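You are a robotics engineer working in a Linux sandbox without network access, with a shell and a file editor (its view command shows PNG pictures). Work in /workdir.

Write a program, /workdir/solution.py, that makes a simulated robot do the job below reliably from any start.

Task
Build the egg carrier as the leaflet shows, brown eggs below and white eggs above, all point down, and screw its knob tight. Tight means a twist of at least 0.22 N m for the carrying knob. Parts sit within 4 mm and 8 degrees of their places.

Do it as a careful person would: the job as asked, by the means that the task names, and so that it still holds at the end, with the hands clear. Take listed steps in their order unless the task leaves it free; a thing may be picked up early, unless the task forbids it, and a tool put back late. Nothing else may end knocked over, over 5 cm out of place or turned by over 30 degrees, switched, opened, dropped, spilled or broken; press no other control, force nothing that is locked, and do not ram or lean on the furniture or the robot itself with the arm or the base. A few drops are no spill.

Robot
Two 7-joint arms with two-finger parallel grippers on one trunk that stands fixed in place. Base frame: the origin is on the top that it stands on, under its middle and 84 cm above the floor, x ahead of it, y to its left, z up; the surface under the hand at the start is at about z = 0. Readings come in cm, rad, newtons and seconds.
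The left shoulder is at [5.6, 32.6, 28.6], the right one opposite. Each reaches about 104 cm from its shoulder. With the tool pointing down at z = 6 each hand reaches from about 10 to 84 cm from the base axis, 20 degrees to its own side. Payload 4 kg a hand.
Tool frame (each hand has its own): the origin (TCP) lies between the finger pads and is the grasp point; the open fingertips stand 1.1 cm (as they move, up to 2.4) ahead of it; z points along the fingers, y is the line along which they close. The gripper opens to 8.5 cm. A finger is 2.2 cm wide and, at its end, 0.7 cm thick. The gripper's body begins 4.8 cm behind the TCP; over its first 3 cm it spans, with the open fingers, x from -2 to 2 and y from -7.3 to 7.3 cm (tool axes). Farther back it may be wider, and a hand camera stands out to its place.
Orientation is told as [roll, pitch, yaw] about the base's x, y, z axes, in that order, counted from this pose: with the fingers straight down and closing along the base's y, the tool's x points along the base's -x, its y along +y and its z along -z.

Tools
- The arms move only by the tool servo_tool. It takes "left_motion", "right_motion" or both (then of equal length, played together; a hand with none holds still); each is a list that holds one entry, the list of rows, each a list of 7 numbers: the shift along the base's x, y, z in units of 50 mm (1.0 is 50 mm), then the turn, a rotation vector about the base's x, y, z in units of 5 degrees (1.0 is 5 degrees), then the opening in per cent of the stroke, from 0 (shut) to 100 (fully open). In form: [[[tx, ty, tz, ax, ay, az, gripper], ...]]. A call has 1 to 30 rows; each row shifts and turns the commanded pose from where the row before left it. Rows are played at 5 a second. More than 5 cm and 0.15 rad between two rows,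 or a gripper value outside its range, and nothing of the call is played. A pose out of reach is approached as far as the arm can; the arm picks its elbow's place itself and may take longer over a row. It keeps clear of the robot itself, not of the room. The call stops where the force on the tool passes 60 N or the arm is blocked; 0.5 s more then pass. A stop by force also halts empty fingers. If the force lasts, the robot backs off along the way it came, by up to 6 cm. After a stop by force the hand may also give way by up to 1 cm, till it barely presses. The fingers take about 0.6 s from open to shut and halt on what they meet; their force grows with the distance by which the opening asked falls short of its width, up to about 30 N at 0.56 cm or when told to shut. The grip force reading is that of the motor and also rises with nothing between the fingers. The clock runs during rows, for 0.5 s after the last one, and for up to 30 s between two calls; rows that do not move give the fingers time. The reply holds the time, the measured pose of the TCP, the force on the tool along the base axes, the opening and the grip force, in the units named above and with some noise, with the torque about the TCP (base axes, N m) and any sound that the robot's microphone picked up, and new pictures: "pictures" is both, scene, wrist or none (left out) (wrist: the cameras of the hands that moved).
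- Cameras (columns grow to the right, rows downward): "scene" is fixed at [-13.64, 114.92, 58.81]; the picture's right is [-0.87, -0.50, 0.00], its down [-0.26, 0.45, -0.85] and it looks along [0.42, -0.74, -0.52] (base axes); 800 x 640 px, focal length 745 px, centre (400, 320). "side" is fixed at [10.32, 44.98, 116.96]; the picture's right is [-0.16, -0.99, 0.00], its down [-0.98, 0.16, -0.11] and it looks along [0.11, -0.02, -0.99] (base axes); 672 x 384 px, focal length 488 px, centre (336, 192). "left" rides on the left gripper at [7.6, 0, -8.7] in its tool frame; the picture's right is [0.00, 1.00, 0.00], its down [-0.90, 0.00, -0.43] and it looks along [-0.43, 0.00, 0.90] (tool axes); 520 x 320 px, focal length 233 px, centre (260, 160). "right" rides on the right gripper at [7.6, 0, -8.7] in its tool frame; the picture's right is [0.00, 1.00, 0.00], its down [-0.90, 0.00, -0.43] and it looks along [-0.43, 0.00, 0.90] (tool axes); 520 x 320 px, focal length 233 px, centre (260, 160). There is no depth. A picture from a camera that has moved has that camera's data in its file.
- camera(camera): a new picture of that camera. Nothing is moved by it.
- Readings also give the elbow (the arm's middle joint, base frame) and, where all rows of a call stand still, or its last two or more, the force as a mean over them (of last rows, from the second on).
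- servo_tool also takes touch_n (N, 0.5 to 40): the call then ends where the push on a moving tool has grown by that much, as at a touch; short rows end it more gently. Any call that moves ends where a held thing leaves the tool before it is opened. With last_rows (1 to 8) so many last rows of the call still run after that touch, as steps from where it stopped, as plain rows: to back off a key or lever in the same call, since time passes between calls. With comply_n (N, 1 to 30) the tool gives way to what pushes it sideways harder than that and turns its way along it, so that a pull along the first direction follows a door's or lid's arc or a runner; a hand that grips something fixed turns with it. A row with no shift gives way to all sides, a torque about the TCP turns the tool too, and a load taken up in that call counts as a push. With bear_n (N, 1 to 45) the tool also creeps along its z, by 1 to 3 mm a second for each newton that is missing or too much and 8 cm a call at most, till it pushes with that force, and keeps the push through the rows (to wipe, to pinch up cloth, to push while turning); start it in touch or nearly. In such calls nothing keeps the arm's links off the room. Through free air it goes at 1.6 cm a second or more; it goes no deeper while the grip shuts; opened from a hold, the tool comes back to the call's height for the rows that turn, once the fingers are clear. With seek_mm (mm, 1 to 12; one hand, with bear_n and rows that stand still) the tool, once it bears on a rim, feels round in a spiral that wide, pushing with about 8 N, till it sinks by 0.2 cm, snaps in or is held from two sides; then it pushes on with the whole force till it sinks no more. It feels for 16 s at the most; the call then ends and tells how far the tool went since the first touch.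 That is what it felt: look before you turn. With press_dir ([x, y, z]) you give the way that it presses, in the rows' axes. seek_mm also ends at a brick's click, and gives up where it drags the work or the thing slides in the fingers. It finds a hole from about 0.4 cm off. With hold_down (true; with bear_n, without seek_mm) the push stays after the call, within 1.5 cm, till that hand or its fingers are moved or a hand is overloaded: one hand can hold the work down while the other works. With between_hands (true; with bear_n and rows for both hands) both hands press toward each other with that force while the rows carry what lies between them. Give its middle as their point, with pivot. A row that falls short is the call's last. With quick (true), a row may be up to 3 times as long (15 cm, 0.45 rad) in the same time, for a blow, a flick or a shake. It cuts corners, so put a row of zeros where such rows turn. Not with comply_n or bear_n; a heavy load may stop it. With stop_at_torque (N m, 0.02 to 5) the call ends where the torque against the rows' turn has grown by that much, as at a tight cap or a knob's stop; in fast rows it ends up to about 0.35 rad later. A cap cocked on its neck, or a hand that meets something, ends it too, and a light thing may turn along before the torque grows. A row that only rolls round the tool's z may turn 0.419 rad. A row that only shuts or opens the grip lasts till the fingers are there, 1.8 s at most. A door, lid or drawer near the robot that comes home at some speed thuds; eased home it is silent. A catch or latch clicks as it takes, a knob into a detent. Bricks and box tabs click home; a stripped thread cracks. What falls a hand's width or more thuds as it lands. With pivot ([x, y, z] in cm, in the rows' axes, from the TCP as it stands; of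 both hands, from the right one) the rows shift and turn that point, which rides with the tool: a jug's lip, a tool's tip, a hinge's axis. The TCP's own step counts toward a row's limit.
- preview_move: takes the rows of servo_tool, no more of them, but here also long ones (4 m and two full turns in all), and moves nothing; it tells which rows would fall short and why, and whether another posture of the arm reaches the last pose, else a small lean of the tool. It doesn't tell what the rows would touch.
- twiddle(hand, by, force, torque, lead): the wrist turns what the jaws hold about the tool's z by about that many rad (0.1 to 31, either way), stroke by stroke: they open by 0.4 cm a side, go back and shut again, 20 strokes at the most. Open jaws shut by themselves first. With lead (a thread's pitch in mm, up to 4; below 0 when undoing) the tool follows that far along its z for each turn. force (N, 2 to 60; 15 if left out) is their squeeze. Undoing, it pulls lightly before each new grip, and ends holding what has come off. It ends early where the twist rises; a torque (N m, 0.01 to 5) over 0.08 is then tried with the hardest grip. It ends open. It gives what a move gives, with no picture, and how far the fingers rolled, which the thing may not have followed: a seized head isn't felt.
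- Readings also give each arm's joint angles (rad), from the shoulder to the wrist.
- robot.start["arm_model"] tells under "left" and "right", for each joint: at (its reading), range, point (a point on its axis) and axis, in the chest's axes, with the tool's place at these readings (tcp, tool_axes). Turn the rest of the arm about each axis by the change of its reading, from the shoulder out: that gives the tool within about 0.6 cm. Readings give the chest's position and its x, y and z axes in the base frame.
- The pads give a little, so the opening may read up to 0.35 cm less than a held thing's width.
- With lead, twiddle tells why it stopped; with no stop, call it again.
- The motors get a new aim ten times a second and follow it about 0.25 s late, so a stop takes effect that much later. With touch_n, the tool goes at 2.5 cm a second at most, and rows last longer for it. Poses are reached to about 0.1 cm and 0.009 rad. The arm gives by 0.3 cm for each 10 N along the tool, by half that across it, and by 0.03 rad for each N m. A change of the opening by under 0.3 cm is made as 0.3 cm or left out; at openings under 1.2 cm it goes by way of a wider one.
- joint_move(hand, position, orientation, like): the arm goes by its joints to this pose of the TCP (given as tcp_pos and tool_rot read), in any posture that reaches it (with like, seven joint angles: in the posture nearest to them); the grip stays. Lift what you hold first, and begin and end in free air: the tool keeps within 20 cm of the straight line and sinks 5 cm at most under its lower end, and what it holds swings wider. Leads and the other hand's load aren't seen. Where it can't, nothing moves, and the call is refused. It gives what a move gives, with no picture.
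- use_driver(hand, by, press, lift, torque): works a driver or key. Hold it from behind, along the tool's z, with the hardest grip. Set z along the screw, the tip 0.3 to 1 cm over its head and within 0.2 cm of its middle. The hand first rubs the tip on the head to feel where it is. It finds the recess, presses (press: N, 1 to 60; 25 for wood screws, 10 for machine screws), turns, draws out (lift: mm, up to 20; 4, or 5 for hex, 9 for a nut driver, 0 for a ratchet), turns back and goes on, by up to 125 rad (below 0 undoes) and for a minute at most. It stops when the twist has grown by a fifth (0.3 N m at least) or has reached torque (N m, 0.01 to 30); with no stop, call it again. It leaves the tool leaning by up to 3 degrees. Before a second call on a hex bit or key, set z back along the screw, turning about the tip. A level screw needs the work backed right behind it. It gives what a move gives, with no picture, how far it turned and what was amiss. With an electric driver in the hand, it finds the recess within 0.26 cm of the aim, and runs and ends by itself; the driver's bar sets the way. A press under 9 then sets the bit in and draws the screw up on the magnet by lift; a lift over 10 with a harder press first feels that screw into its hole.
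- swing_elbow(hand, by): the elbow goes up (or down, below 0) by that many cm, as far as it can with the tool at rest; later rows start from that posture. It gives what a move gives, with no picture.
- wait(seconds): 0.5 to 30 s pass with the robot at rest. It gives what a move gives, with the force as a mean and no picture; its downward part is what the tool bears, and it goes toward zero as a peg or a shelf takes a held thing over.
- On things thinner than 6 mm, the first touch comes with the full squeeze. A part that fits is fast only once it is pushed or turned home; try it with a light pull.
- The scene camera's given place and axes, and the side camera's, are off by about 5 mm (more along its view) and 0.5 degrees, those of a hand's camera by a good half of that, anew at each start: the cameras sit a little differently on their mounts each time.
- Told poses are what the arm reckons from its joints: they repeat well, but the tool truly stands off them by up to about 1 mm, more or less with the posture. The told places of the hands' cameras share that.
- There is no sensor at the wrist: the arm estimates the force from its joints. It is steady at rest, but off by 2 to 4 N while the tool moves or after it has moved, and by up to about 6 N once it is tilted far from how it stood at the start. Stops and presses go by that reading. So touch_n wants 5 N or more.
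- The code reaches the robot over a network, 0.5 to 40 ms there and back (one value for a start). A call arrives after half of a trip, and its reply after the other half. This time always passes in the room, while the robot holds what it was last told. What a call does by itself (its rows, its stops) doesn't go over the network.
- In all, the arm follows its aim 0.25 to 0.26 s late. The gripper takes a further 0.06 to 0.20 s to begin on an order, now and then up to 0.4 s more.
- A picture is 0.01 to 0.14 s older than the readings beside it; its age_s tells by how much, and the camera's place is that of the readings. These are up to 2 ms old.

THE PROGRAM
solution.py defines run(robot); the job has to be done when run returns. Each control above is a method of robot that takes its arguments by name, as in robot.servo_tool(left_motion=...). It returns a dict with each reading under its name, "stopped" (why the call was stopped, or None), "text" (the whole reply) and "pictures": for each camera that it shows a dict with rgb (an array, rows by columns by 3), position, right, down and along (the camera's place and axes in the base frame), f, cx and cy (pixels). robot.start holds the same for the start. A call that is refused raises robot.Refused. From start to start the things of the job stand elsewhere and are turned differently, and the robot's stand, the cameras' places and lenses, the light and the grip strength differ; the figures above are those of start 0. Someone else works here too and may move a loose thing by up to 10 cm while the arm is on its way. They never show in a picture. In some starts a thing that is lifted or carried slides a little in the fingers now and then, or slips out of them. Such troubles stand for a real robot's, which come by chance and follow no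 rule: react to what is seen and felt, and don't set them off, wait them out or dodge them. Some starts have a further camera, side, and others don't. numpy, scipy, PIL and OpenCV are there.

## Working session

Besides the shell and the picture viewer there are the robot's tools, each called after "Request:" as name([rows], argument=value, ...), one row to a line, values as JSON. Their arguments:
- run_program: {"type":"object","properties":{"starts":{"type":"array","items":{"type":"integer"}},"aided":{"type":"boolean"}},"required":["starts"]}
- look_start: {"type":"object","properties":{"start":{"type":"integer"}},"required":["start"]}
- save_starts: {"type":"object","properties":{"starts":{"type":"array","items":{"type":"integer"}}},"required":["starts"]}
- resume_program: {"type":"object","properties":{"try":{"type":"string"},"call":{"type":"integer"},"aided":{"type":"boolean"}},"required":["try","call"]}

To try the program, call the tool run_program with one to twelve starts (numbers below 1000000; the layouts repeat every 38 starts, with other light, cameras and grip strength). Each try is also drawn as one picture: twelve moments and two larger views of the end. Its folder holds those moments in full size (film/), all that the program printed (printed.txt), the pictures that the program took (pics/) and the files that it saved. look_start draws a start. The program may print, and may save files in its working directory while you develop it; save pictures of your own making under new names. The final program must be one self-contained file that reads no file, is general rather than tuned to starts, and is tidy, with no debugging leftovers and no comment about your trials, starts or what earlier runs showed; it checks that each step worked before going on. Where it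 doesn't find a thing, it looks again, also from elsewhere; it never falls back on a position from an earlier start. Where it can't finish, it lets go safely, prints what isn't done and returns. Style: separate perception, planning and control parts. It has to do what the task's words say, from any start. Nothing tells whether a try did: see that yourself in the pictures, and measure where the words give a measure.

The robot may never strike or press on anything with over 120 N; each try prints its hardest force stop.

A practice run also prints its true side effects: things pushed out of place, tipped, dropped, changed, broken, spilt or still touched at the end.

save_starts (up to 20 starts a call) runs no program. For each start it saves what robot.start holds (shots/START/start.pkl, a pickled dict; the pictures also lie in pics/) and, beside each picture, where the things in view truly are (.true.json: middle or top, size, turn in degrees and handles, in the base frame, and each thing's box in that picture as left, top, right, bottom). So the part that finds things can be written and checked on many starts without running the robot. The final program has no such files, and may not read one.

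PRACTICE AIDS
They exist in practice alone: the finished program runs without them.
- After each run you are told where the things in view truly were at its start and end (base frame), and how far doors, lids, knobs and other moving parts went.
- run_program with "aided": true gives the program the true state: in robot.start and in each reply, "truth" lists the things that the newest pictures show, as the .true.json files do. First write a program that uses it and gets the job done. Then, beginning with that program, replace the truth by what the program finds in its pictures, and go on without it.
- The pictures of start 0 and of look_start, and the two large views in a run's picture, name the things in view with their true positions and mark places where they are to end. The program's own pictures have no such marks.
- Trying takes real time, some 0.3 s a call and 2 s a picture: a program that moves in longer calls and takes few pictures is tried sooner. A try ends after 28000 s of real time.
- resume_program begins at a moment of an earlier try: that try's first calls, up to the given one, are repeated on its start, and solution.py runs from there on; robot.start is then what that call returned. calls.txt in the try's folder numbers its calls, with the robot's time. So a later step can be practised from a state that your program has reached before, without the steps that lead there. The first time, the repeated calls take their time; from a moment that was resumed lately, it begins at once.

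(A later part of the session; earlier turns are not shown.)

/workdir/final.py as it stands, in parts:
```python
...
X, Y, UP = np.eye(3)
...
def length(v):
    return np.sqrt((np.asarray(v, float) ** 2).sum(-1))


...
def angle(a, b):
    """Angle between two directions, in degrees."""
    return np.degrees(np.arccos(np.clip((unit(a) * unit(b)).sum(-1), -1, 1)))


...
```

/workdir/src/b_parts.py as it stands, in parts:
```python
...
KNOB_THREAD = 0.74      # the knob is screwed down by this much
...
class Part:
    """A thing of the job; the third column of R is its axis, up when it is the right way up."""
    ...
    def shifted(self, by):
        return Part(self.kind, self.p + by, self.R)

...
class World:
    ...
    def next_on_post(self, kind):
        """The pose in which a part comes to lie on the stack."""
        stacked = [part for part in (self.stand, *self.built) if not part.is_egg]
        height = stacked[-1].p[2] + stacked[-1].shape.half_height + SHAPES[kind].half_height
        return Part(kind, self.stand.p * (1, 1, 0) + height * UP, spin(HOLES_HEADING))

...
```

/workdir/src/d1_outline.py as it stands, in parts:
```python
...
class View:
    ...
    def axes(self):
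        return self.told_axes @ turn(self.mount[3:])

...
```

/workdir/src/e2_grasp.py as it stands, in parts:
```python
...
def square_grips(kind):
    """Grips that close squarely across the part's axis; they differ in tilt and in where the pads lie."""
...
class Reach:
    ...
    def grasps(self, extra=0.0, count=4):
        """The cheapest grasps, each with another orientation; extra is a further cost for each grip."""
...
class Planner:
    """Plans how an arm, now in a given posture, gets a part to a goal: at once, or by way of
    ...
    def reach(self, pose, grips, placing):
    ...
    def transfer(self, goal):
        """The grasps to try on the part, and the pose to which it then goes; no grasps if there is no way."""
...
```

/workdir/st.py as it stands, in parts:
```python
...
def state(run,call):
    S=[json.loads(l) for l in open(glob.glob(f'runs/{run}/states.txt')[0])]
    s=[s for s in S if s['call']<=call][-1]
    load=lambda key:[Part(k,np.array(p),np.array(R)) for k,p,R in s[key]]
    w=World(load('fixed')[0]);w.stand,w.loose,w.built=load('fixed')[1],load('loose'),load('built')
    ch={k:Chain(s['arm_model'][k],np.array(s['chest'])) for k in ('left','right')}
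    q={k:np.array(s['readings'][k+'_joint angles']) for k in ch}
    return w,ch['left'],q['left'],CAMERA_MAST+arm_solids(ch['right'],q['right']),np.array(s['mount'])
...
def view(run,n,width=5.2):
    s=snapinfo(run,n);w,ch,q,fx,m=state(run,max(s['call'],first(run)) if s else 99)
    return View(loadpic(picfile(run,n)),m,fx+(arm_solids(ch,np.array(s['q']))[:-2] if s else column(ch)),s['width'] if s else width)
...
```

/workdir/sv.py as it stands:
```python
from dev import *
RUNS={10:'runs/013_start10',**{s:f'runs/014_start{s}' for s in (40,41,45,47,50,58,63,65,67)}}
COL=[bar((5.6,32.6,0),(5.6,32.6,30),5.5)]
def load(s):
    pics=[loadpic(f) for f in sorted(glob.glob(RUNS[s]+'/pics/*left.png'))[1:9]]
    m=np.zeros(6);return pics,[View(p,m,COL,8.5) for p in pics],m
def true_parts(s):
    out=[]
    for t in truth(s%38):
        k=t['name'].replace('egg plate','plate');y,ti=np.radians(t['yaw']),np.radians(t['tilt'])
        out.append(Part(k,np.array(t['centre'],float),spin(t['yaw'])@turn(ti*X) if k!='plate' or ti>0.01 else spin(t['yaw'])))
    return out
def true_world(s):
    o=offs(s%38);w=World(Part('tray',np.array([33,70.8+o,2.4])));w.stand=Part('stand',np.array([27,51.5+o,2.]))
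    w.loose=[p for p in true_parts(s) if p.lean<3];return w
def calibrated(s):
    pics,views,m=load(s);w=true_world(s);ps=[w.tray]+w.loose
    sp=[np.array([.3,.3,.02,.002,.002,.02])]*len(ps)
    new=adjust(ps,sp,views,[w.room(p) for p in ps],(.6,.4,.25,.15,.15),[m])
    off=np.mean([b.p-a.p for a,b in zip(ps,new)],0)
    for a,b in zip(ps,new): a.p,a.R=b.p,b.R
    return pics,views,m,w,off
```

View /workdir/view/a.png

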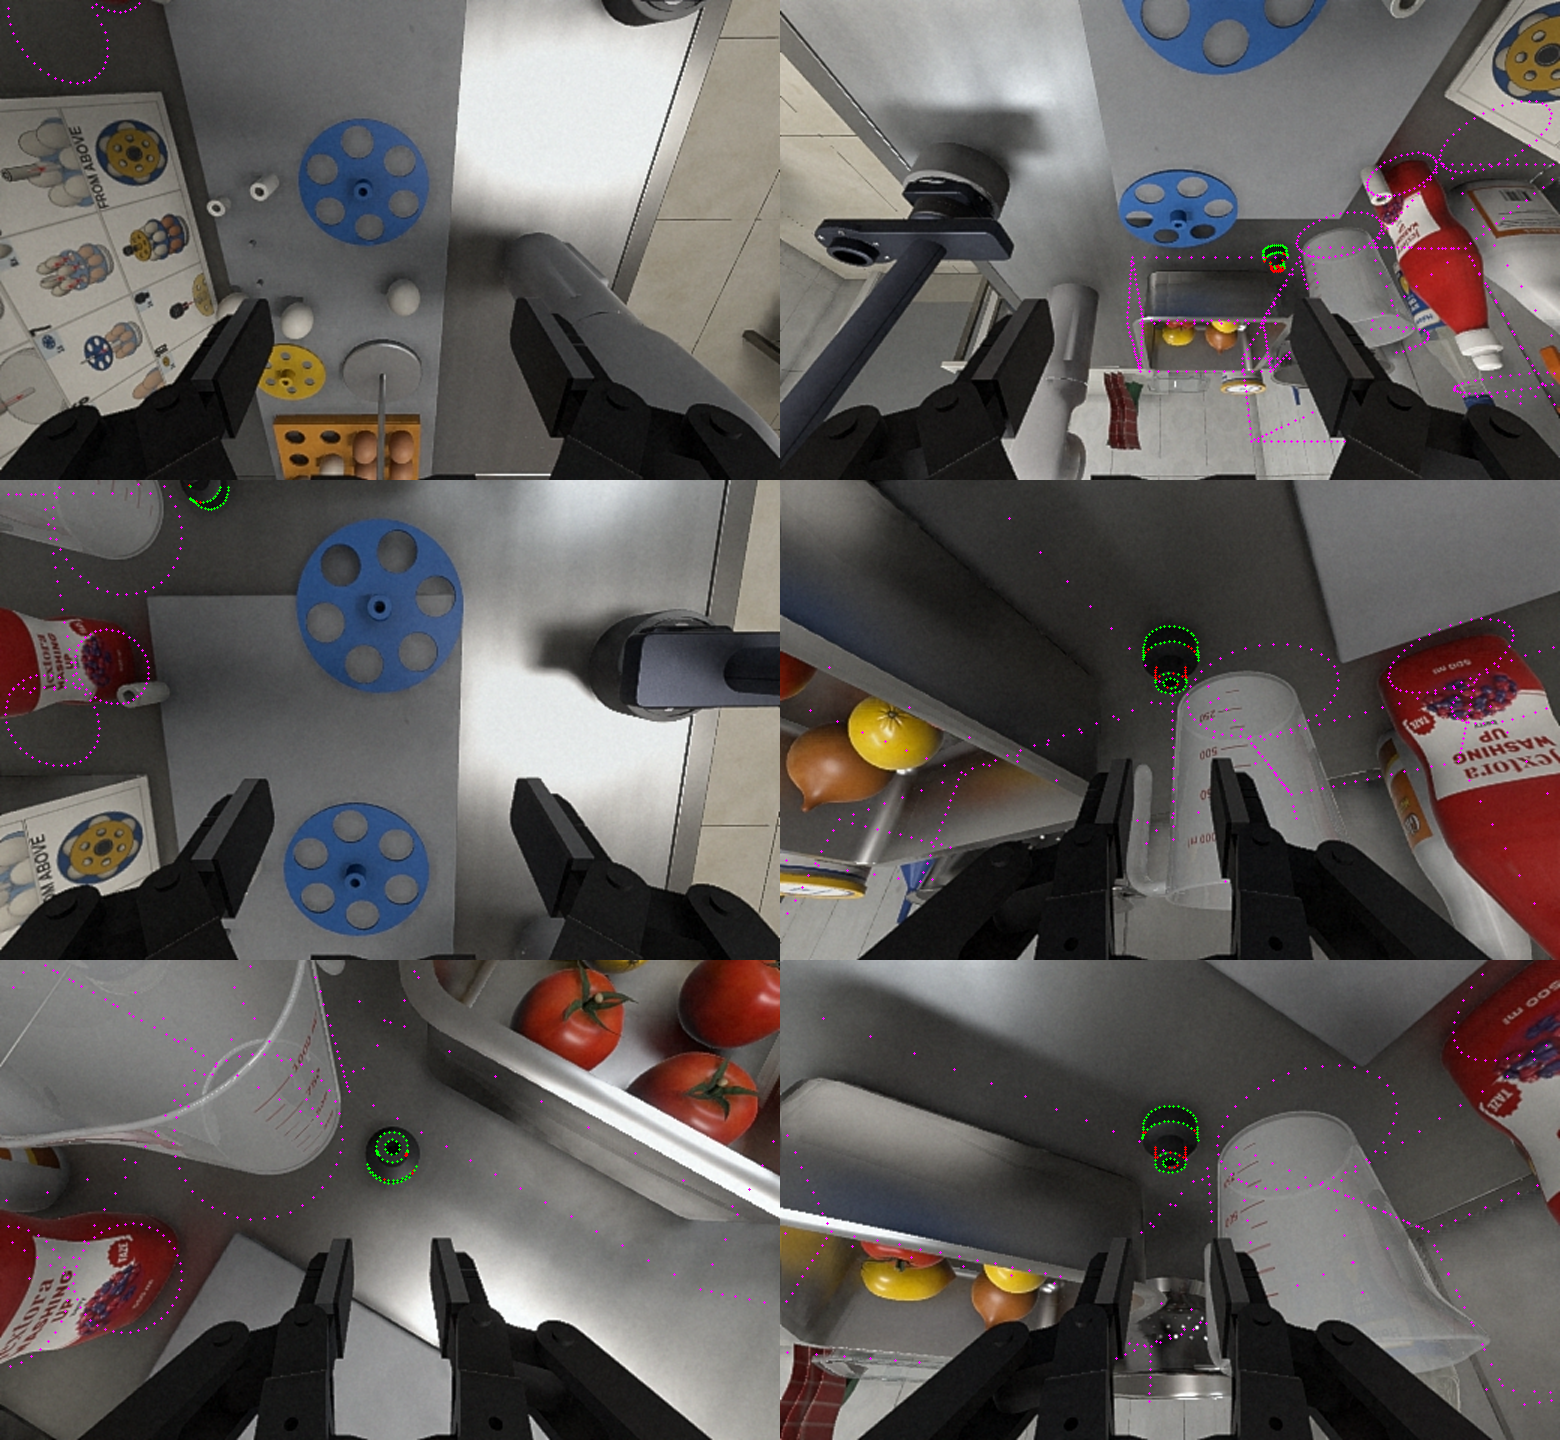

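```bash
cd /workdir && cat src/c_robot.py src/e1_space.py
```

```text
# =============================================================================
# Models: the robot
# =============================================================================

FULL_OPENING = 8.53
CAMERA_AT = np.array([7.6, 0.0, -8.7])
CAMERA_AXES = np.stack([Y, unit([-0.90, 0.0, -0.43]), unit([-0.43, 0.0, 0.90])], 1)     # right, down, along


def finger_advance(opening):
    """How much farther ahead the fingers stand at this opening than when fully open."""
    return np.sqrt(5.75 ** 2 - (3.7 - (FULL_OPENING - opening) / 2) ** 2) - 4.4


def finger_tip(opening):
    return 1.1 + finger_advance(opening)


def finger_pads(opening):
    """Points on the two finger ends, in the tool frame."""
    tip, inner = finger_tip(opening), opening / 2
    return np.array([(x, side * y, tip - back, 0.0) for side in (-1, 1) for y in (inner, inner + 0.75)
                     for x in (-1.1, 0.0, 1.1) for back in (0.0, 0.9, 1.9, 3.0)])


def hand_balls(opening):
    """Balls (x, y, z, radius) that cover the hand behind its finger ends, in the tool frame."""
    advance, half = finger_advance(opening), opening / 2
    knuckle = np.array([half + 2.45, advance - 4.0])
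    crank = np.array([6.2 - 0.21 * (FULL_OPENING - opening) / 2, -8.7 + 0.55 * (FULL_OPENING - opening) / 2])
    joint, pivot = np.array([half + 0.8, advance - 3.3]), np.array([1.3, -7.7])
    links = [(np.array([half + 0.7, advance - 1.6]), 0.6, 0.6), (joint, 1.3, 0.7)]
    links += [(joint + (pivot - joint) * t, 1.35, 0.65) for t in (0.25, 0.5, 0.75, 1.0)]
    links += [((joint + knuckle) / 2, 0.6, 0.8)]
    links += [(knuckle + (crank - knuckle) * t, 0.6, 0.85) for t in (0.0, 0.33, 0.67, 1.0)]
    balls = [(x * wide, side * y, z, r) for (y, z), wide, r in links for side in (-1, 1) for x in (-1, 1)]
    balls += [(0, y, -8.2, 1.9) for y in (-2.3, 0, 2.3)] + [(0, y, -6.5, 1.75) for y in (-1.0, 1.0)]
    balls += [(x, y, -11.0, 1.2) for x, y, _ in circle(2.7, n=10)]
    balls += [(0, 0, z, 4.0) for z in (-14.0, -16.5, -19.0, -22.0)] + [(0, 0, -26.0, 5.0)]
    balls += [(-4.95, y, z, 0.75) for y in (-0.8, 0.0, 0.8) for z in (-8.95, -10.5, -12.1)]      # plug
    balls += [(-3.8, 0, -9.3, 1.1), (5.2, 0, -11.3, 1.0), (8.2, 0, -9.9, 2.1)]                   # camera
    balls += [(5.6, y, -15.0, 1.9) for y in (-3.2, -1.1, 1.1, 3.2)]
    return np.array(balls, float)


def hand_body(opening):
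    return np.vstack([finger_pads(opening), hand_balls(opening)])


def hand_in_sight(opening):
    """Small balls that fill what a hand's camera sees of the hand."""
    tip, links = finger_tip(opening), hand_balls(opening)[:44]
    fingers = [(x, side * (opening / 2 + out), tip - back, 0.42) for side in (-1, 1)
               for x in np.linspace(-0.75, 0.75, 5) for back in np.arange(0.35, 3.8, 0.35)
               for out in (0.4, 0.5 + 0.25 * back)]
    return np.vstack([fingers, links, links[-16:] * (1, 1.1, 1, 1) + (0.4, 0, -0.6, 0)])


HAND_ROUGH = np.array([(0, 0, -1.0, 3.5), (0, 4.0, -5.5, 3.2), (0, -4.0, -5.5, 3.2), (0, 0, -11.0, 4.0),
                       (7.0, 0, -10.5, 3.0), (0, 0, -17.0, 4.5)])


def carried(balls, p, R):
    """Balls given in the tool frame, for the tool poses p, R: centres (n, m, 3)."""
    return p[:, None] + balls[:, :3] @ np.swapaxes(R, 1, 2)


class Chain:
    """Kinematics of one arm, for many postures at once."""

    LINK_BALLS = [(1, 3, 0.3, 5.8), (1, 3, 0.5, 5.6), (1, 3, 0.7, 5.8), (1, 3, 0.86, 6.0), (1, 3, 1.0, 6.8),
                  (3, 5, 0.22, 6.0), (3, 5, 0.42, 5.0), (3, 5, 0.62, 4.8), (3, 5, 0.82, 5.2), (3, 5, 1.0, 5.7)]

    def __init__(self, model, chest):
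        R, shift, points, axes = np.eye(3), np.zeros(3), [], []
        for point, axis, at in zip(np.array(model["point"]), model["axis"], model["at"]):
            points.append(R @ point + shift)
            axes.append(R @ axis)
            back = turn(-at * unit(axis))
            shift, R = shift + R @ (point - back @ point), R @ back
        points.append(R @ model["tcp"] + shift)
        self.base = points[0] + chest
        self.links = np.diff(points, axis=0)
        self.signs = np.sign(np.sum(axes, axis=1))
        self.low, self.high = np.array(model["range"]).T
        rise = self.links[:, 2]
        self.shoulder = self.base + rise[0] * UP
        self.upper, self.fore, self.hand = rise[1:3].sum(), rise[3:5].sum(), rise[5:7].sum()

    def frames(self, q):
        """Tool position, tool orientation, and a point and the direction of each joint's axis."""
        q = np.atleast_2d(q) * self.signs
        cos, sin = np.cos(q)[..., None], np.sin(q)[..., None]
        x, y, z, p = (np.tile(v, (len(q), 1)) for v in (X, Y, UP, self.base))
        points, axes = [], []
        for i, link in enumerate(self.links):
            c, s = cos[:, i], sin[:, i]
            points.append(p)
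            axes.append((y if i % 2 else z) * self.signs[i])
            if i % 2:
                z, x = c * z + s * x, c * x - s * z
            else:
                x, y = c * x + s * y, c * y - s * x
            p = p + x * link[0] + y * link[1] + z * link[2]
        return p, np.stack([-x, -y, z], 2), np.stack(points, 1), np.stack(axes, 1)

    def link_balls(self, points):
        centres = [points[:, a] + (points[:, b] - points[:, a]) * t for a, b, t, _ in self.LINK_BALLS]
        return np.stack(centres, 1), np.array([ball[3] for ball in self.LINK_BALLS])

    def track(self, q, p, R, steps=2):
        """Least joint motion from q to the poses p, R, as the servo does it; also the miss."""
        for step in range(steps + 1):
            now, axes_now, points, axes = self.frames(q)
            error = np.hstack([(p - now) / 100, 0.5 * np.cross(axes_now, R, axis=-2).sum(-1)])
            if step == steps:
                return q, length(error * [100, 100, 100, 30, 30, 30])
            J = np.concatenate([np.cross(axes, now[:, None] - points) / 100, axes], 2)
            gram = np.swapaxes(J, 1, 2) @ J + 1e-5 * np.eye(6)
            q = q + np.clip((J @ np.linalg.solve(gram, error[..., None]))[..., 0], -0.4, 0.4)

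    def slack(self, q):
        """How far the nearest joint is from its end, in rad."""
        return np.minimum(q - self.low, self.high - q).min(-1)

    def postures(self, p, R, swivels=(-70, -45, -20, 0, 20, 45, 70), slack=0.04):
        """All postures with the elbow at these swivel angles (0 is up) that reach the poses.
        Returns the index of the pose and the joint angles of each."""
        reach = p - self.hand * R[:, :, 2] - self.shoulder
        span = length(reach)
        index = np.repeat(np.flatnonzero((span > 23) & (span < self.upper + self.fore - 1.0)), len(swivels))
        swivel = np.radians(np.resize(swivels, len(index)))[:, None]
        span, along = span[index, None], unit(reach[index])
        aside = unit(np.cross(along, UP))
        out = np.cos(swivel) * np.cross(aside, along) + np.sin(swivel) * aside
        cos = (self.upper ** 2 + span ** 2 - self.fore ** 2) / (2 * self.upper * span)
        upper = cos * along + np.sqrt(1 - cos ** 2) * out
        fore = unit(span * along - self.upper * upper)
        hinge = unit(np.cross(upper, fore))
        first = np.stack([np.cross(hinge, upper), hinge, upper], 2)
        second = np.stack([np.cross(hinge, fore), hinge, fore], 1) @ (R[index] * [-1, -1, 1])
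        bend = np.radians(angle(upper, fore))[:, None]
        q = np.vstack([np.hstack([a, bend, b]) for a in self._euler(first) for b in self._euler(second)])
        q, index = (q * self.signs + np.pi) % (2 * np.pi) - np.pi, np.tile(index, 4)
        near = self.slack(q) > -0.05
        q, index = q[near], index[near]
        if len(q):
            q, miss = self.track(q, p[index], R[index], steps=3)
            good = (miss < 0.03) & (self.slack(q) > slack)
            q, index = q[good], index[good]
        return index, q

    @staticmethod
    def _euler(R):
        angles = np.stack([np.arctan2(R[:, 1, 2], R[:, 0, 2]), np.arccos(np.clip(R[:, 2, 2], -1, 1)),
                           np.arctan2(R[:, 2, 1], -R[:, 2, 0])], 1)
        return angles, angles * [1, -1, 1] + [np.pi, 0, np.pi]


CAMERA_MAST = [bar((-2, 0, 0), (-2, 0, 13), 6.0, 0.8), box((-13.5, -3.5, 10), (8.5, 6.5, 16), 0.8),
               bar((-1.5, 0, 13), (-22, 0, 100), 2.5, 1.5)]


def column(chain):
    """An arm's pedestal and shoulder."""
    x, y, z = chain.shoulder
    return [bar((x, y, 0), (x, y, z - 7), 4.8, 0.3), box((x - 6.5, y - 3, 0), (x, y + 3, 10), 0.3),
            Solid("egg", chain.shoulder - UP, (6.8, 6.8, 8.0), berth=0.3)]


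def arm_solids(chain, q):
    """An arm at rest, as an obstacle for the other one."""
    p, R, points, _ = (a[0] for a in chain.frames(q))
    overhang = 6 * unit(points[3] - points[1]), 5 * unit(points[5] - points[3])
    return column(chain) + [bar(points[1], points[3] + overhang[0], 6.5, 1.5),
                            bar(points[3], points[5] + overhang[1], 6.0, 1.5),
                            bar(points[5], p - 12 * R[:, 2], 5.0, 1.5),
                            Solid("box", p + R @ (3, 0, -7), (7.0, 7.3, 9.5), R, 1.5)]
# =============================================================================
# Planning: room to move
# =============================================================================

JOINT_COST = np.array([1.0, 1.0, 0.8, 0.8, 0.4, 0.5, 0.25])
JOINT_SWEEP = np.array([60.0, 70.0, 50.0, 55.0, 30.0, 32.0, 10.0])   # cm of motion per rad, at most
MOST_LEAN = 88.0        # on its ways the tool never points upward


def joint_distance(a, b):
    return length((a - b) * JOINT_COST)


def joint_line(a, b):
    """Postures on the straight way from one to another, a few cm apart."""
    return np.linspace(a, b, 3 + int(np.abs(b - a) @ JOINT_SWEEP / 3.5 + np.abs(b - a).sum() / 0.3))


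class Space:
    """The room that one arm has among a set of solids.  Gaps to the robot's own body count for less,
    by the factor shyness."""

    def __init__(self, chain, solids, shyness=1.0):
        self.chain, self.shyness = chain, shyness
        self.room = Obstacles(solids)
        self.own = Obstacles(column(chain) + CAMERA_MAST)

    def _own_gap(self, centres, radii, limit=3.0):
        return self.own.clearance(centres, radii, limit * self.shyness) / self.shyness

    def hand_gap(self, p, R, balls, limit=3.0):
        """Clearance of the balls that ride with the tool, at each of the poses."""
        centres = carried(balls, p, R)
        return np.minimum(self.room.clearance(centres, balls[:, 3], limit), self._own_gap(centres, balls[:, 3], limit))

    def arm_gap(self, q):
        """Clearance of the links from the room, and of the arm from itself, in each posture."""
        p, R, points, _ = self.chain.frames(q)
        centres, radii = self.chain.link_balls(points)
        hand = carried(HAND_ROUGH, p, R)
        upper = length(hand[:, :, None] - centres[:, None, :5]) - HAND_ROUGH[:, 3:] - radii[:5]
        return np.min([self.room.clearance(centres, radii), self._own_gap(centres[:, 7:], radii[7:]),
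                       upper.min((1, 2)) / self.shyness, (MOST_LEAN - angle(R[:, :, 2], -UP)) / 3], 0)

    def gap(self, q, balls):
        p, R, _, _ = self.chain.frames(q)
        return np.minimum(self.hand_gap(p, R, balls), self.arm_gap(q))

    def gaps_along(self, a, b, balls):
        return self.gap(joint_line(a, b), balls)

    def follow(self, q, poses):
        """Plays tool poses from the postures q as the servo would.  Returns the last postures
        and, for each, the least room for the links and the least slack of the joints."""
        gap, slack = self.arm_gap(q), self.chain.slack(q)
        for p, R in poses:
            q, miss = self.chain.track(q, p, R)
            gap = np.minimum(gap, self.arm_gap(q))
            slack = np.minimum(slack, np.where(miss < 0.05, self.chain.slack(q), -1.0))
        return q, gap, slack


class Router:
    """Finds a way between two postures that is made of a few straight joint motions."""

    def __init__(self, space, balls, start, goal, margin):
        self.space, self.balls, self.margin = space, balls, margin
        self.ends = np.array([start, goal])
        self.end_gaps = space.gap(self.ends, balls) - 0.15
        self.rng = np.random.default_rng(0)

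    def way(self, tries):
        """The postures to go through after the start, or None.  Grows a tree from each end."""
        start, goal = self.ends
        if self._advance(start, goal) is goal:
            return [goal]
        trees = [[(start,)], [(goal,)]]
        for n, aim in enumerate(self._aims(tries)):
            side = n % 2
            reached = self._grow(trees[side], aim, 1.2)
            met = reached and self._grow(trees[1 - side], reached[-1], np.inf)
            if met and met[-1] is reached[-1]:
                way = list(reached + met[-2::-1])
                return self._straighten(way[::-1] if side else way)[1:]
        return None

    def _free(self, q):
        eased = self.end_gaps + 0.12 * (np.abs(q[:, None] - self.ends) @ JOINT_SWEEP)
        return self.space.gap(q, self.balls) >= np.minimum(eased.min(1), self.margin)

    def _advance(self, a, b):
        """How far the arm gets from a toward b: b itself, a posture on the way, or None."""
        q = joint_line(a, b)
        for first in range(1, len(q), 24):
            free = self._free(q[first:first + 24])
            if not free.all():
                last = int(0.8 * (first + np.argmin(free) - 1))
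                return q[last] if last > 1 else None
        return b

    def _grow(self, tree, aim, stride):
        far = joint_distance(np.array([branch[-1] for branch in tree]), aim)
        branch = tree[np.argmin(far)]
        if far.min() > stride:
            aim = branch[-1] + (aim - branch[-1]) * stride / far.min()
        end = self._advance(branch[-1], aim)
        if end is not None:
            tree.append(branch + (end,))
            return tree[-1]
        return None

    def _aims(self, n):
        """Postures to grow toward: the ends with the hand drawn back, then ones round the direct way."""
        chain, rng, (start, goal) = self.space.chain, self.rng, self.ends
        q = np.tile(self.ends, (n // 2, 1))
        p, R, _, _ = chain.frames(q)
        back = rng.uniform((-26, -12, -4), (3, 12, 18), (n, 3)) * rng.uniform(0.25, 1, (n, 1))
        drawn = chain.track(q + rng.normal(0, 0.15, (n, 7)), p + back, turn(rng.normal(0, 0.12, (n, 3))) @ R, steps=4)[0]
        between = start + (goal - start) * rng.uniform(-0.1, 1.1, (n, 1))
        between += rng.normal(0, 1, (n, 7)) * np.minimum(0.25 + 0.006 * np.arange(n), 1.3)[:, None]
        aims = np.where((rng.random(n) < 0.3 + 0.9 ** np.arange(n))[:, None], drawn, between)
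        return np.clip(aims, chain.low + 0.1, chain.high - 0.1)

    def _straighten(self, way):
        def passable(*stops):
            return all(self._advance(a, b) is b for a, b in zip(stops, stops[1:]))

        for share in (0.6, 0.5, 0.3, 0.0):
            i = 0
            while i < len(way) - 2:
                far = next((j for j in range(len(way) - 1, i + 1, -1) if passable(way[i], way[j])), i + 1)
                way, i = way[:i + 1] + way[far:], i + 1
            for i in range(1, len(way) - 1 if share else 0):
                before, after = way[i - 1], way[i + 1]
                split = joint_distance(before, way[i]) / (joint_distance(before, way[i]) + joint_distance(way[i], after))
                pull = share * (before + split * (after - before) - way[i])
                for joints in (np.ones(7), np.arange(7) == 6, np.arange(7) >= 4, np.arange(7) % 2 == 0):
                    if passable(before, way[i] + pull * joints, after):
                        way[i] = way[i] + pull * joints
                        break
        return way


def route(space, balls, start, goal):
    """A way with a wide berth if there is one, else with a narrow one."""
    if space.gap(goal[None], balls)[0] < -0.3:
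        return None
    for margin, tries in ((2.2, 120), (0.8, 400), (0.3, 600)):
        way = Router(space, balls, start, goal, margin).way(tries)
        if way is not None:
            return way
    return None


def awkwardness(chain, q):
    """A cost for postures near a joint's end or with the upper arm or forearm wound far round."""
    wound = np.maximum(np.abs(q[:, 2]) - 1.5, 0) + np.maximum(np.abs(q[:, 4]) - 1.7, 0)
    return 1.5 * wound + 6 * np.maximum(0.3 - chain.slack(q), 0)


def good_postures(space, now, p, R, costs, balls, count=4):
    """The cheapest free postures that reach one of the poses, counting the way there."""
    free = np.flatnonzero(space.hand_gap(p, R, balls) > 2.0)
    index, q = space.chain.postures(p[free], R[free], slack=0.12)
    if not len(q):
        return []
    gap = space.arm_gap(q)
    cost = costs[free][index] + joint_distance(q, now) + awkwardness(space.chain, q) + (3 - gap)
    chosen = []
    for posture in q[gap > 1.5][np.argsort(cost[gap > 1.5])]:
        if len(chosen) < count and all(joint_distance(posture, other) > 0.5 for other in chosen):
            chosen.append(posture)
    return chosen


def plan_rest(space, now, balls):
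    """Postures in which an arm stands aside, out to its own side."""
    ahead, aside, height, heading = grid((8, 16), (14, 22), (6, 10, 16), np.arange(0, 360, 30))
    shoulder = space.chain.shoulder
    p = shoulder + np.stack([ahead, np.sign(shoulder[1]) * aside, height], 1)
    return good_postures(space, now, p, tool_axes(heading, 0 * heading), -aside / 4, balls)


def plan_look(space, now, balls, room, targets, distance, steepest, earlier):
    """Postures in which the hand camera shows the targets, from other sides than the earlier views
    and, if it can be, looking down no more steeply than given, in degrees."""
    heading, tilt, far = grid(np.arange(0, 360, 30), (-45, -30, -15, 0, 15, 30, 45), (0.85, 1.0, 1.25))
    R = tool_axes(heading, tilt)
    eyes = targets.mean(0) - distance * far[:, None] * (R @ CAMERA_AXES @ unit([0, -0.15, 1]))
    sight = targets - eyes[:, None]
    x, y, z = np.moveaxis(sight @ R @ CAMERA_AXES, -1, 0)
    worth = np.where((np.abs(x) < z) & (y > -0.58 * z) & (y < np.where(np.abs(x) < 0.2 * z, 0.45, 0.1) * z), 1.0, 0.0)
    slope = 90 - angle(sight, -UP)
    worth *= np.minimum(1.25 * distance / length(sight), 1) * np.clip(np.minimum(slope / 36, 1 + (steepest - slope) / 45), 0, 1)
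    novelty = np.full(worth.shape, 1.3)
    for view in earlier:
        apart = angle(sight, targets - view.eye) / 50 + angle(R @ Y, view.axes[:, 0])[:, None] / 450
        novelty = np.where(view.sees(targets, room), np.minimum(novelty, np.minimum(apart, 1)), novelty)
    for eye, row in zip(eyes, worth):
        row[row > 0] *= ~room.hide(targets[row > 0], eye)
    gain = (worth * novelty).mean(1)
    useful = gain > 0.05
    return good_postures(space, now, (eyes - R @ CAMERA_AT)[useful], R[useful], -9 * gain[useful], balls)
```

```bash
cd /workdir && cat > t42.py <<'E'
from st import *
run='024_start203';w,ch,q,fx,m=state(run,520);k=[p for p in w.loose if p.kind=='knob'][0]
goal=w.next_on_post('knob').shifted(KNOB_THREAD*UP)
def show(w,k):
    pl=Planner(w,ch,q,fx,k);g=square_grips('knob');r=pl.reach(k,g,False)
    ok=np.isfinite(r.costs);print('start feasible',ok.sum(),r.costs.min())
    for gr in r.grasps(): print('  lean',angle(gr.R[:,2],-UP).round(),'z',gr.R[:,2],'p',gr.p)
    gs,t=pl.transfer(goal);print(len(gs),t.p,t.lean)
show(w,k)
k2=Part('knob',np.array([30,10,3.2]),k.R);w.loose=[k2];show(w,k2)
w.loose=[k]
for drop in (3,4,5):
    c=list(w.kitchen.clutter);w.kitchen.clutter=[s for i,s in enumerate(c) if i!=drop];print('without',drop);show(w,k);w.kitchen.clutter=c
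E
python t42.py; grep -h "     knob" runs/02[134]*/log.txt | awk '{$1=$2=$3=$4="";print}' | sort | uniq | awk '{printf "%s;", $0}' | sed 's/ *knob//g'
```

```text
start feasible 0 inf
0 [27.06 51.51 22.06] 0.0
start feasible 1362 1.9763244549559387
  lean 8.0 z [-0.01 -0.13 -0.99] p [29.96  9.53  4.42]
  lean 8.0 z [-0.04 -0.12 -0.99] p [29.84  9.55  4.42]
  lean 8.0 z [-0.07 -0.11 -0.99] p [29.73  9.61  4.42]
  lean 8.0 z [-0.1  -0.08 -0.99] p [29.64  9.69  4.42]
4 [32.1  15.28  3.2 ] 89.99999999999999
without 3
start feasible 15 3.620061791114196
  lean 38.0 z [ 0.11 -0.6  -0.79] p [ 41.35 -15.34   2.74]
  lean 38.0 z [ 0.11 -0.6  -0.79] p [ 41.35 -15.34   2.74]
  lean 45.0 z [ 0.13 -0.7  -0.71] p [ 41.33 -15.2    2.61]
  lean 53.0 z [ 0.14 -0.78 -0.61] p [ 41.36 -15.41   2.47]
4 [32.1  15.28  3.2 ] 89.99999999999999
without 4
start feasible 136 2.9938159329042655
  lean 30.0 z [ 0.5  -0.04 -0.87] p [ 41.19 -16.48   2.84]
  lean 30.0 z [ 0.49  0.09 -0.87] p [ 41.19 -16.58   2.84]
  lean 30.0 z [ 0.45  0.21 -0.87] p [ 41.22 -16.67   2.84]
  lean 23.0 z [ 0.35  0.16 -0.92] p [ 41.07 -16.74   2.92]
4 [32.1  15.28  3.2 ] 89.99999999999999
without 5
start feasible 0 inf
0 [27.06 51.51 22.06] 0.0
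 [ 29.1 -16.04 3.21] lean 0.0 0.76; [ 37.29 -26.09 3.21] lean 0.0 0.64; [ 38.82 -21.32 3.2 ] lean 0.0 0.67; [ 41.56 -16.51 1.79] lean 180.0 0.58; [ 41.84 -12.04 3.19] lean 0.0 0.66; [ 42.62 -14.38 3.19] lean 0.1 0.72; [ 43.54 -20.44 3.2 ] lean 0.0 0.59; [ 43.66 -20.53 3.19] lean 0.1 0.69; [ 44.32 -11.25 3.19] lean 0.0 0.59; [ 44.49 -11.16 3.2 ] lean 0.0 0.59; [ 45.03 -22.84 3.2 ] lean 0.0 0.62; [ 46.55 -23.82 3.2 ] lean 0.0 0.62; [22.22 -3.18 3.19] lean 0.1 0.73; [22.43 11.29 3.21] lean 0.0 0.67; [22.76 39.79 3.19] lean 0.0 0.66; [22.81 -5.29 3.21] lean 0.0 0.69; [23.03 30.58 3.24] lean 0.1 0.76; [23.49 37.55 3.2 ] lean 0.1 0.67; [23.92 13.3 3.2 ] lean 0.0 0.8; [24.96 13.34 3.17] lean 0.1 0.76; [25.59 20.95 3.18] lean 0.0 0.68; [26.66 18.37 3.18] lean 0.0 0.68; [34.08 14.84 3.2 ] lean 0.0 0.71; [36.26 -4.41 3.2 ] lean 0.0 0.59; [36.99 29.6 3.2 ] lean 0.0 0.68; [40.03 -6.84 3.2 ] lean 0.0 0.59; [40.96 14.76 3.16] lean 0.0 0.67; [41. -1.01 3.19] lean 0.1 0.58; [41.62 2.08 3.2 ] lean 0.0 0.64; [41.76 -4.17 3.2 ] lean 0.0 0.61; [43.01 4.53 3.19] lean 0.1 0.7; [43.35 30.19 3.19] lean 0.1 0.63; [45.97 -0.5 3.2 ] lean 0.0 0.59; [46.74 18.27 3.19] lean 0.1 0.62; [46.97 11.7 3.21] lean 0.0 0.66; [47.25 1.56 3.19] lean 0.1 0.54;
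```

```bash
cd /workdir && cat > t43.py <<'E'
from st import *
from scipy.optimize import least_squares
run='024_start203';w,ch,q,fx,m=state(run,520);o=w.kitchen.origin
V={n:view(run,n) for n in (4,5,98,99,100)};off={4:(780,0),5:(0,480),98:(780,480),99:(0,960),100:(780,960)}
def ray(n,u,v):
    x=V[n];px=(np.array([u,v])-off[n]+.5)/1.5-.5;return x.eye,x.axes@[*(px-x.centre)/x.f,1]
def at(n,u,v,z): e,d=ray(n,u,v);return e+d*(z-e[2])/d[2]-o
bot=[(98,1180,712),(98,1245,672),(98,1303,698),(100,1219,1160),(100,1290,1111),(100,1356,1133),(99,290,1175),(99,340,1110),(5,120,558),(5,162,515)]
P=np.array([at(*b,0) for b in bot]);r=least_squares(lambda x:length(P[:,:2]-x[:2])-x[2],[23,-65,4]);print('bottom',r.x,r.fun)
top=[(99,0,1141),(99,200,1110),(99,280,1050),(99,315,990),(100,1250,1352),(100,1330,1362),(98,1180,897),(98,1215,905),(4,1365,345),(4,1400,340)]
f=lambda x:np.array([length(at(*b,x[3])[:2]-x[:2])-x[2] for b in top])
r=least_squares(f,[23,-65,5,15]);print('top',r.x,r.fun,'spout',at(99,185,1178,r.x[3]),at(100,1488,1342,r.x[3]))
# pan
print('pan foot',[at(*b,0) for b in [(98,790,560),(98,1090,672),(100,850,1082),(100,1130,1185),(99,450,1085),(99,690,1218),(4,1160,272),(4,1270,272)]])
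for z in (9,10,11): print('rim',z,np.array([at(*b,z) for b in [(98,782,617),(98,1085,792),(100,782,1210),(100,1095,1272),(99,430,1022),(99,778,1208),(4,1145,318),(4,1270,318)]]).round(1).tolist())
print('corner',at(99,400,970,10),at(99,412,1005,10), 'handle',[at(98,1143,770,z) for z in (3,5,7)],at(99,335,965,14))
E
python t43.py
```

```text
bottom [ 24.14 -67.22   5.1 ] [-0.12 -0.2   0.27  0.05 -0.09 -0.04  0.29  0.15 -0.26 -0.04]
top [ 22.27 -65.83   5.16  15.2 ] [-0.08 -0.72  0.02  0.63  1.94 -1.75  1.27 -1.53 -0.94  1.15] spout [ 17.5 -62.4  15.2] [ 20.93 -59.09  15.2 ]
pan foot [array([ -1.05, -82.97,   0.  ]), array([ 13.93, -74.93,   0.  ]), array([ -3.94, -75.12,   0.  ]), array([ 15.04, -76.1 ,   0.  ]), array([ 13.49, -75.06,   0.  ]), array([ -5.71, -75.09,   0.  ]), array([ -4.  , -75.95,   0.  ]), array([ 15.65, -75.85,   0.  ])]
rim 9 [[0.2, -74.0, 9.0], [15.3, -75.0, 9.0], [-2.7, -74.8, 9.0], [12.5, -74.4, 9.0], [15.3, -73.1, 9.0], [-2.3, -73.3, 9.0], [-6.2, -75.1, 9.0], [14.0, -75.0, 9.0]]
rim 10 [[0.2, -72.4, 10.0], [13.6, -73.3, 10.0], [-1.7, -72.4, 10.0], [11.8, -72.1, 10.0], [15.0, -72.5, 10.0], [-1.4, -72.7, 10.0], [-6.1, -72.6, 10.0], [13.3, -72.5, 10.0]]
rim 11 [[0.2, -70.8, 11.0], [11.9, -71.6, 11.0], [-0.6, -70.1, 11.0], [11.1, -69.8, 11.0], [14.8, -71.9, 11.0], [-0.4, -72.1, 11.0], [-5.9, -70.1, 11.0], [12.5, -70.0, 11.0]]
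corner [ 17.36 -73.96  10.  ] [ 16.1  -72.82  10.  ] handle [array([ 24.47, -77.12,   3.  ]), array([ 21.19, -74.81,   5.  ]), array([ 17.91, -72.49,   7.  ])] [ 17.77 -70.3   14.  ]
```

```bash
cd /workdir && ls && wc -l src/*.py && cat t41.py t42.py t43.py
```

```text
__pycache__
base_x.py
col_t.py
dev.py
drift.npy
ed.py
eggs.py
eggs2.py
exp
final.py
jm.npy
kin_t.py
lint.py
log.txt
meas.py
meas1.py
meas2.py
mk.sh
mv.py
near.py
odd.sh
ov_t.py
p1.py
p2.py
p3.py
p4.py
p5.py
pics
room2.py
room3.py
room_t.py
rs.py
runs
shots
solution.py
src
src_bak1
src_bak2
src_bak3
src_bak4
src_bak5
st.py
start0
sv.py
t1.py
t10.py
t11.py
t12.py
t13.py
t14.py
t15.py
t16.py
t17.py
t18.py
t19.py
t2.py
t20.py
t21.py
t22.py
t23.py
t24.py
t25.py
t26.py
t27.py
t28.py
t29.py
t3.py
t30.pkl
t30.py
t31.npy
t31.py
t32.py
t33.py
t34.py
t35.py
t36.pkl
t36.py
t37.pkl
t37.py
t38.py
t39.py
t4.py
t40.py
t41.py
t42.py
t43.py
t5.py
t6.py
t7.py
t8.py
t9.py
tl.py
tools_truth.py
view
    69 src/a_head.py
    28 src/a_log.py
   343 src/b_parts.py
   178 src/c_robot.py
   303 src/d1_outline.py
   169 src/d2_find.py
   136 src/d3_track.py
   203 src/e1_space.py
   258 src/e2_grasp.py
   151 src/f_arm.py
   250 src/g_rig.py
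   208 src/h_hand.py
   165 src/i_job.py
  2461 total
from st import *
run='024_start203';w,ch,q,fx,m=state(run,520);k=[p for p in w.loose if p.kind=='knob'][0]
ims=[]
for n in (3,4,5,98,99,100):
    v=view(run,n);rgb=loadpic(picfile(run,n))['rgb'];im=draw(v,rgb,[k],w.room(k),1.5)
    for s in w.kitchen.clutter:
        if s.form=='drum': P=np.vstack([circle(s.half[0],z,40,s.p[:2]) for z in (0,2*s.half[2])])
        else:
            g=np.stack(grid(*[np.linspace(-1,1,15)]*3),1);P=s.p+g[(np.abs(g)==1).sum(1)>=2]*s.half
        px,d,ok=v.project(P)
        for (u,y) in px[ok]*1.5: cv2.circle(im,(int(u),int(y)),1,(255,0,255),-1)
    ims.append(im)
cv2.imwrite('view/a.png',np.vstack([np.hstack(ims[k:k+2]) for k in (0,2,4)])[...,::-1])
from st import *
run='024_start203';w,ch,q,fx,m=state(run,520);k=[p for p in w.loose if p.kind=='knob'][0]
goal=w.next_on_post('knob').shifted(KNOB_THREAD*UP)
def show(w,k):
    pl=Planner(w,ch,q,fx,k);g=square_grips('knob');r=pl.reach(k,g,False)
    ok=np.isfinite(r.costs);print('start feasible',ok.sum(),r.costs.min())
    for gr in r.grasps(): print('  lean',angle(gr.R[:,2],-UP).round(),'z',gr.R[:,2],'p',gr.p)
    gs,t=pl.transfer(goal);print(len(gs),t.p,t.lean)
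show(w,k)
k2=Part('knob',np.array([30,10,3.2]),k.R);w.loose=[k2];show(w,k2)
w.loose=[k]
for drop in (3,4,5):
    c=list(w.kitchen.clutter);w.kitchen.clutter=[s for i,s in enumerate(c) if i!=drop];print('without',drop);show(w,k);w.kitchen.clutter=c
from st import *
from scipy.optimize import least_squares
run='024_start203';w,ch,q,fx,m=state(run,520);o=w.kitchen.origin
V={n:view(run,n) for n in (4,5,98,99,100)};off={4:(780,0),5:(0,480),98:(780,480),99:(0,960),100:(780,960)}
def ray(n,u,v):
    x=V[n];px=(np.array([u,v])-off[n]+.5)/1.5-.5;return x.eye,x.axes@[*(px-x.centre)/x.f,1]
def at(n,u,v,z): e,d=ray(n,u,v);return e+d*(z-e[2])/d[2]-o
bot=[(98,1180,712),(98,1245,672),(98,1303,698),(100,1219,1160),(100,1290,1111),(100,1356,1133),(99,290,1175),(99,340,1110),(5,120,558),(5,162,515)]
P=np.array([at(*b,0) for b in bot]);r=least_squares(lambda x:length(P[:,:2]-x[:2])-x[2],[23,-65,4]);print('bottom',r.x,r.fun)
top=[(99,0,1141),(99,200,1110),(99,280,1050),(99,315,990),(100,1250,1352),(100,1330,1362),(98,1180,897),(98,1215,905),(4,1365,345),(4,1400,340)]
f=lambda x:np.array([length(at(*b,x[3])[:2]-x[:2])-x[2] for b in top])
r=least_squares(f,[23,-65,5,15]);print('top',r.x,r.fun,'spout',at(99,185,1178,r.x[3]),at(100,1488,1342,r.x[3]))
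# pan
print('pan foot',[at(*b,0) for b in [(98,790,560),(98,1090,672),(100,850,1082),(100,1130,1185),(99,450,1085),(99,690,1218),(4,1160,272),(4,1270,272)]])
for z in (9,10,11): print('rim',z,np.array([at(*b,z) for b in [(98,782,617),(98,1085,792),(100,782,1210),(100,1095,1272),(99,430,1022),(99,778,1208),(4,1145,318),(4,1270,318)]]).round(1).tolist())
print('corner',at(99,400,970,10),at(99,412,1005,10), 'handle',[at(98,1143,770,z) for z in (3,5,7)],at(99,335,965,14))
```

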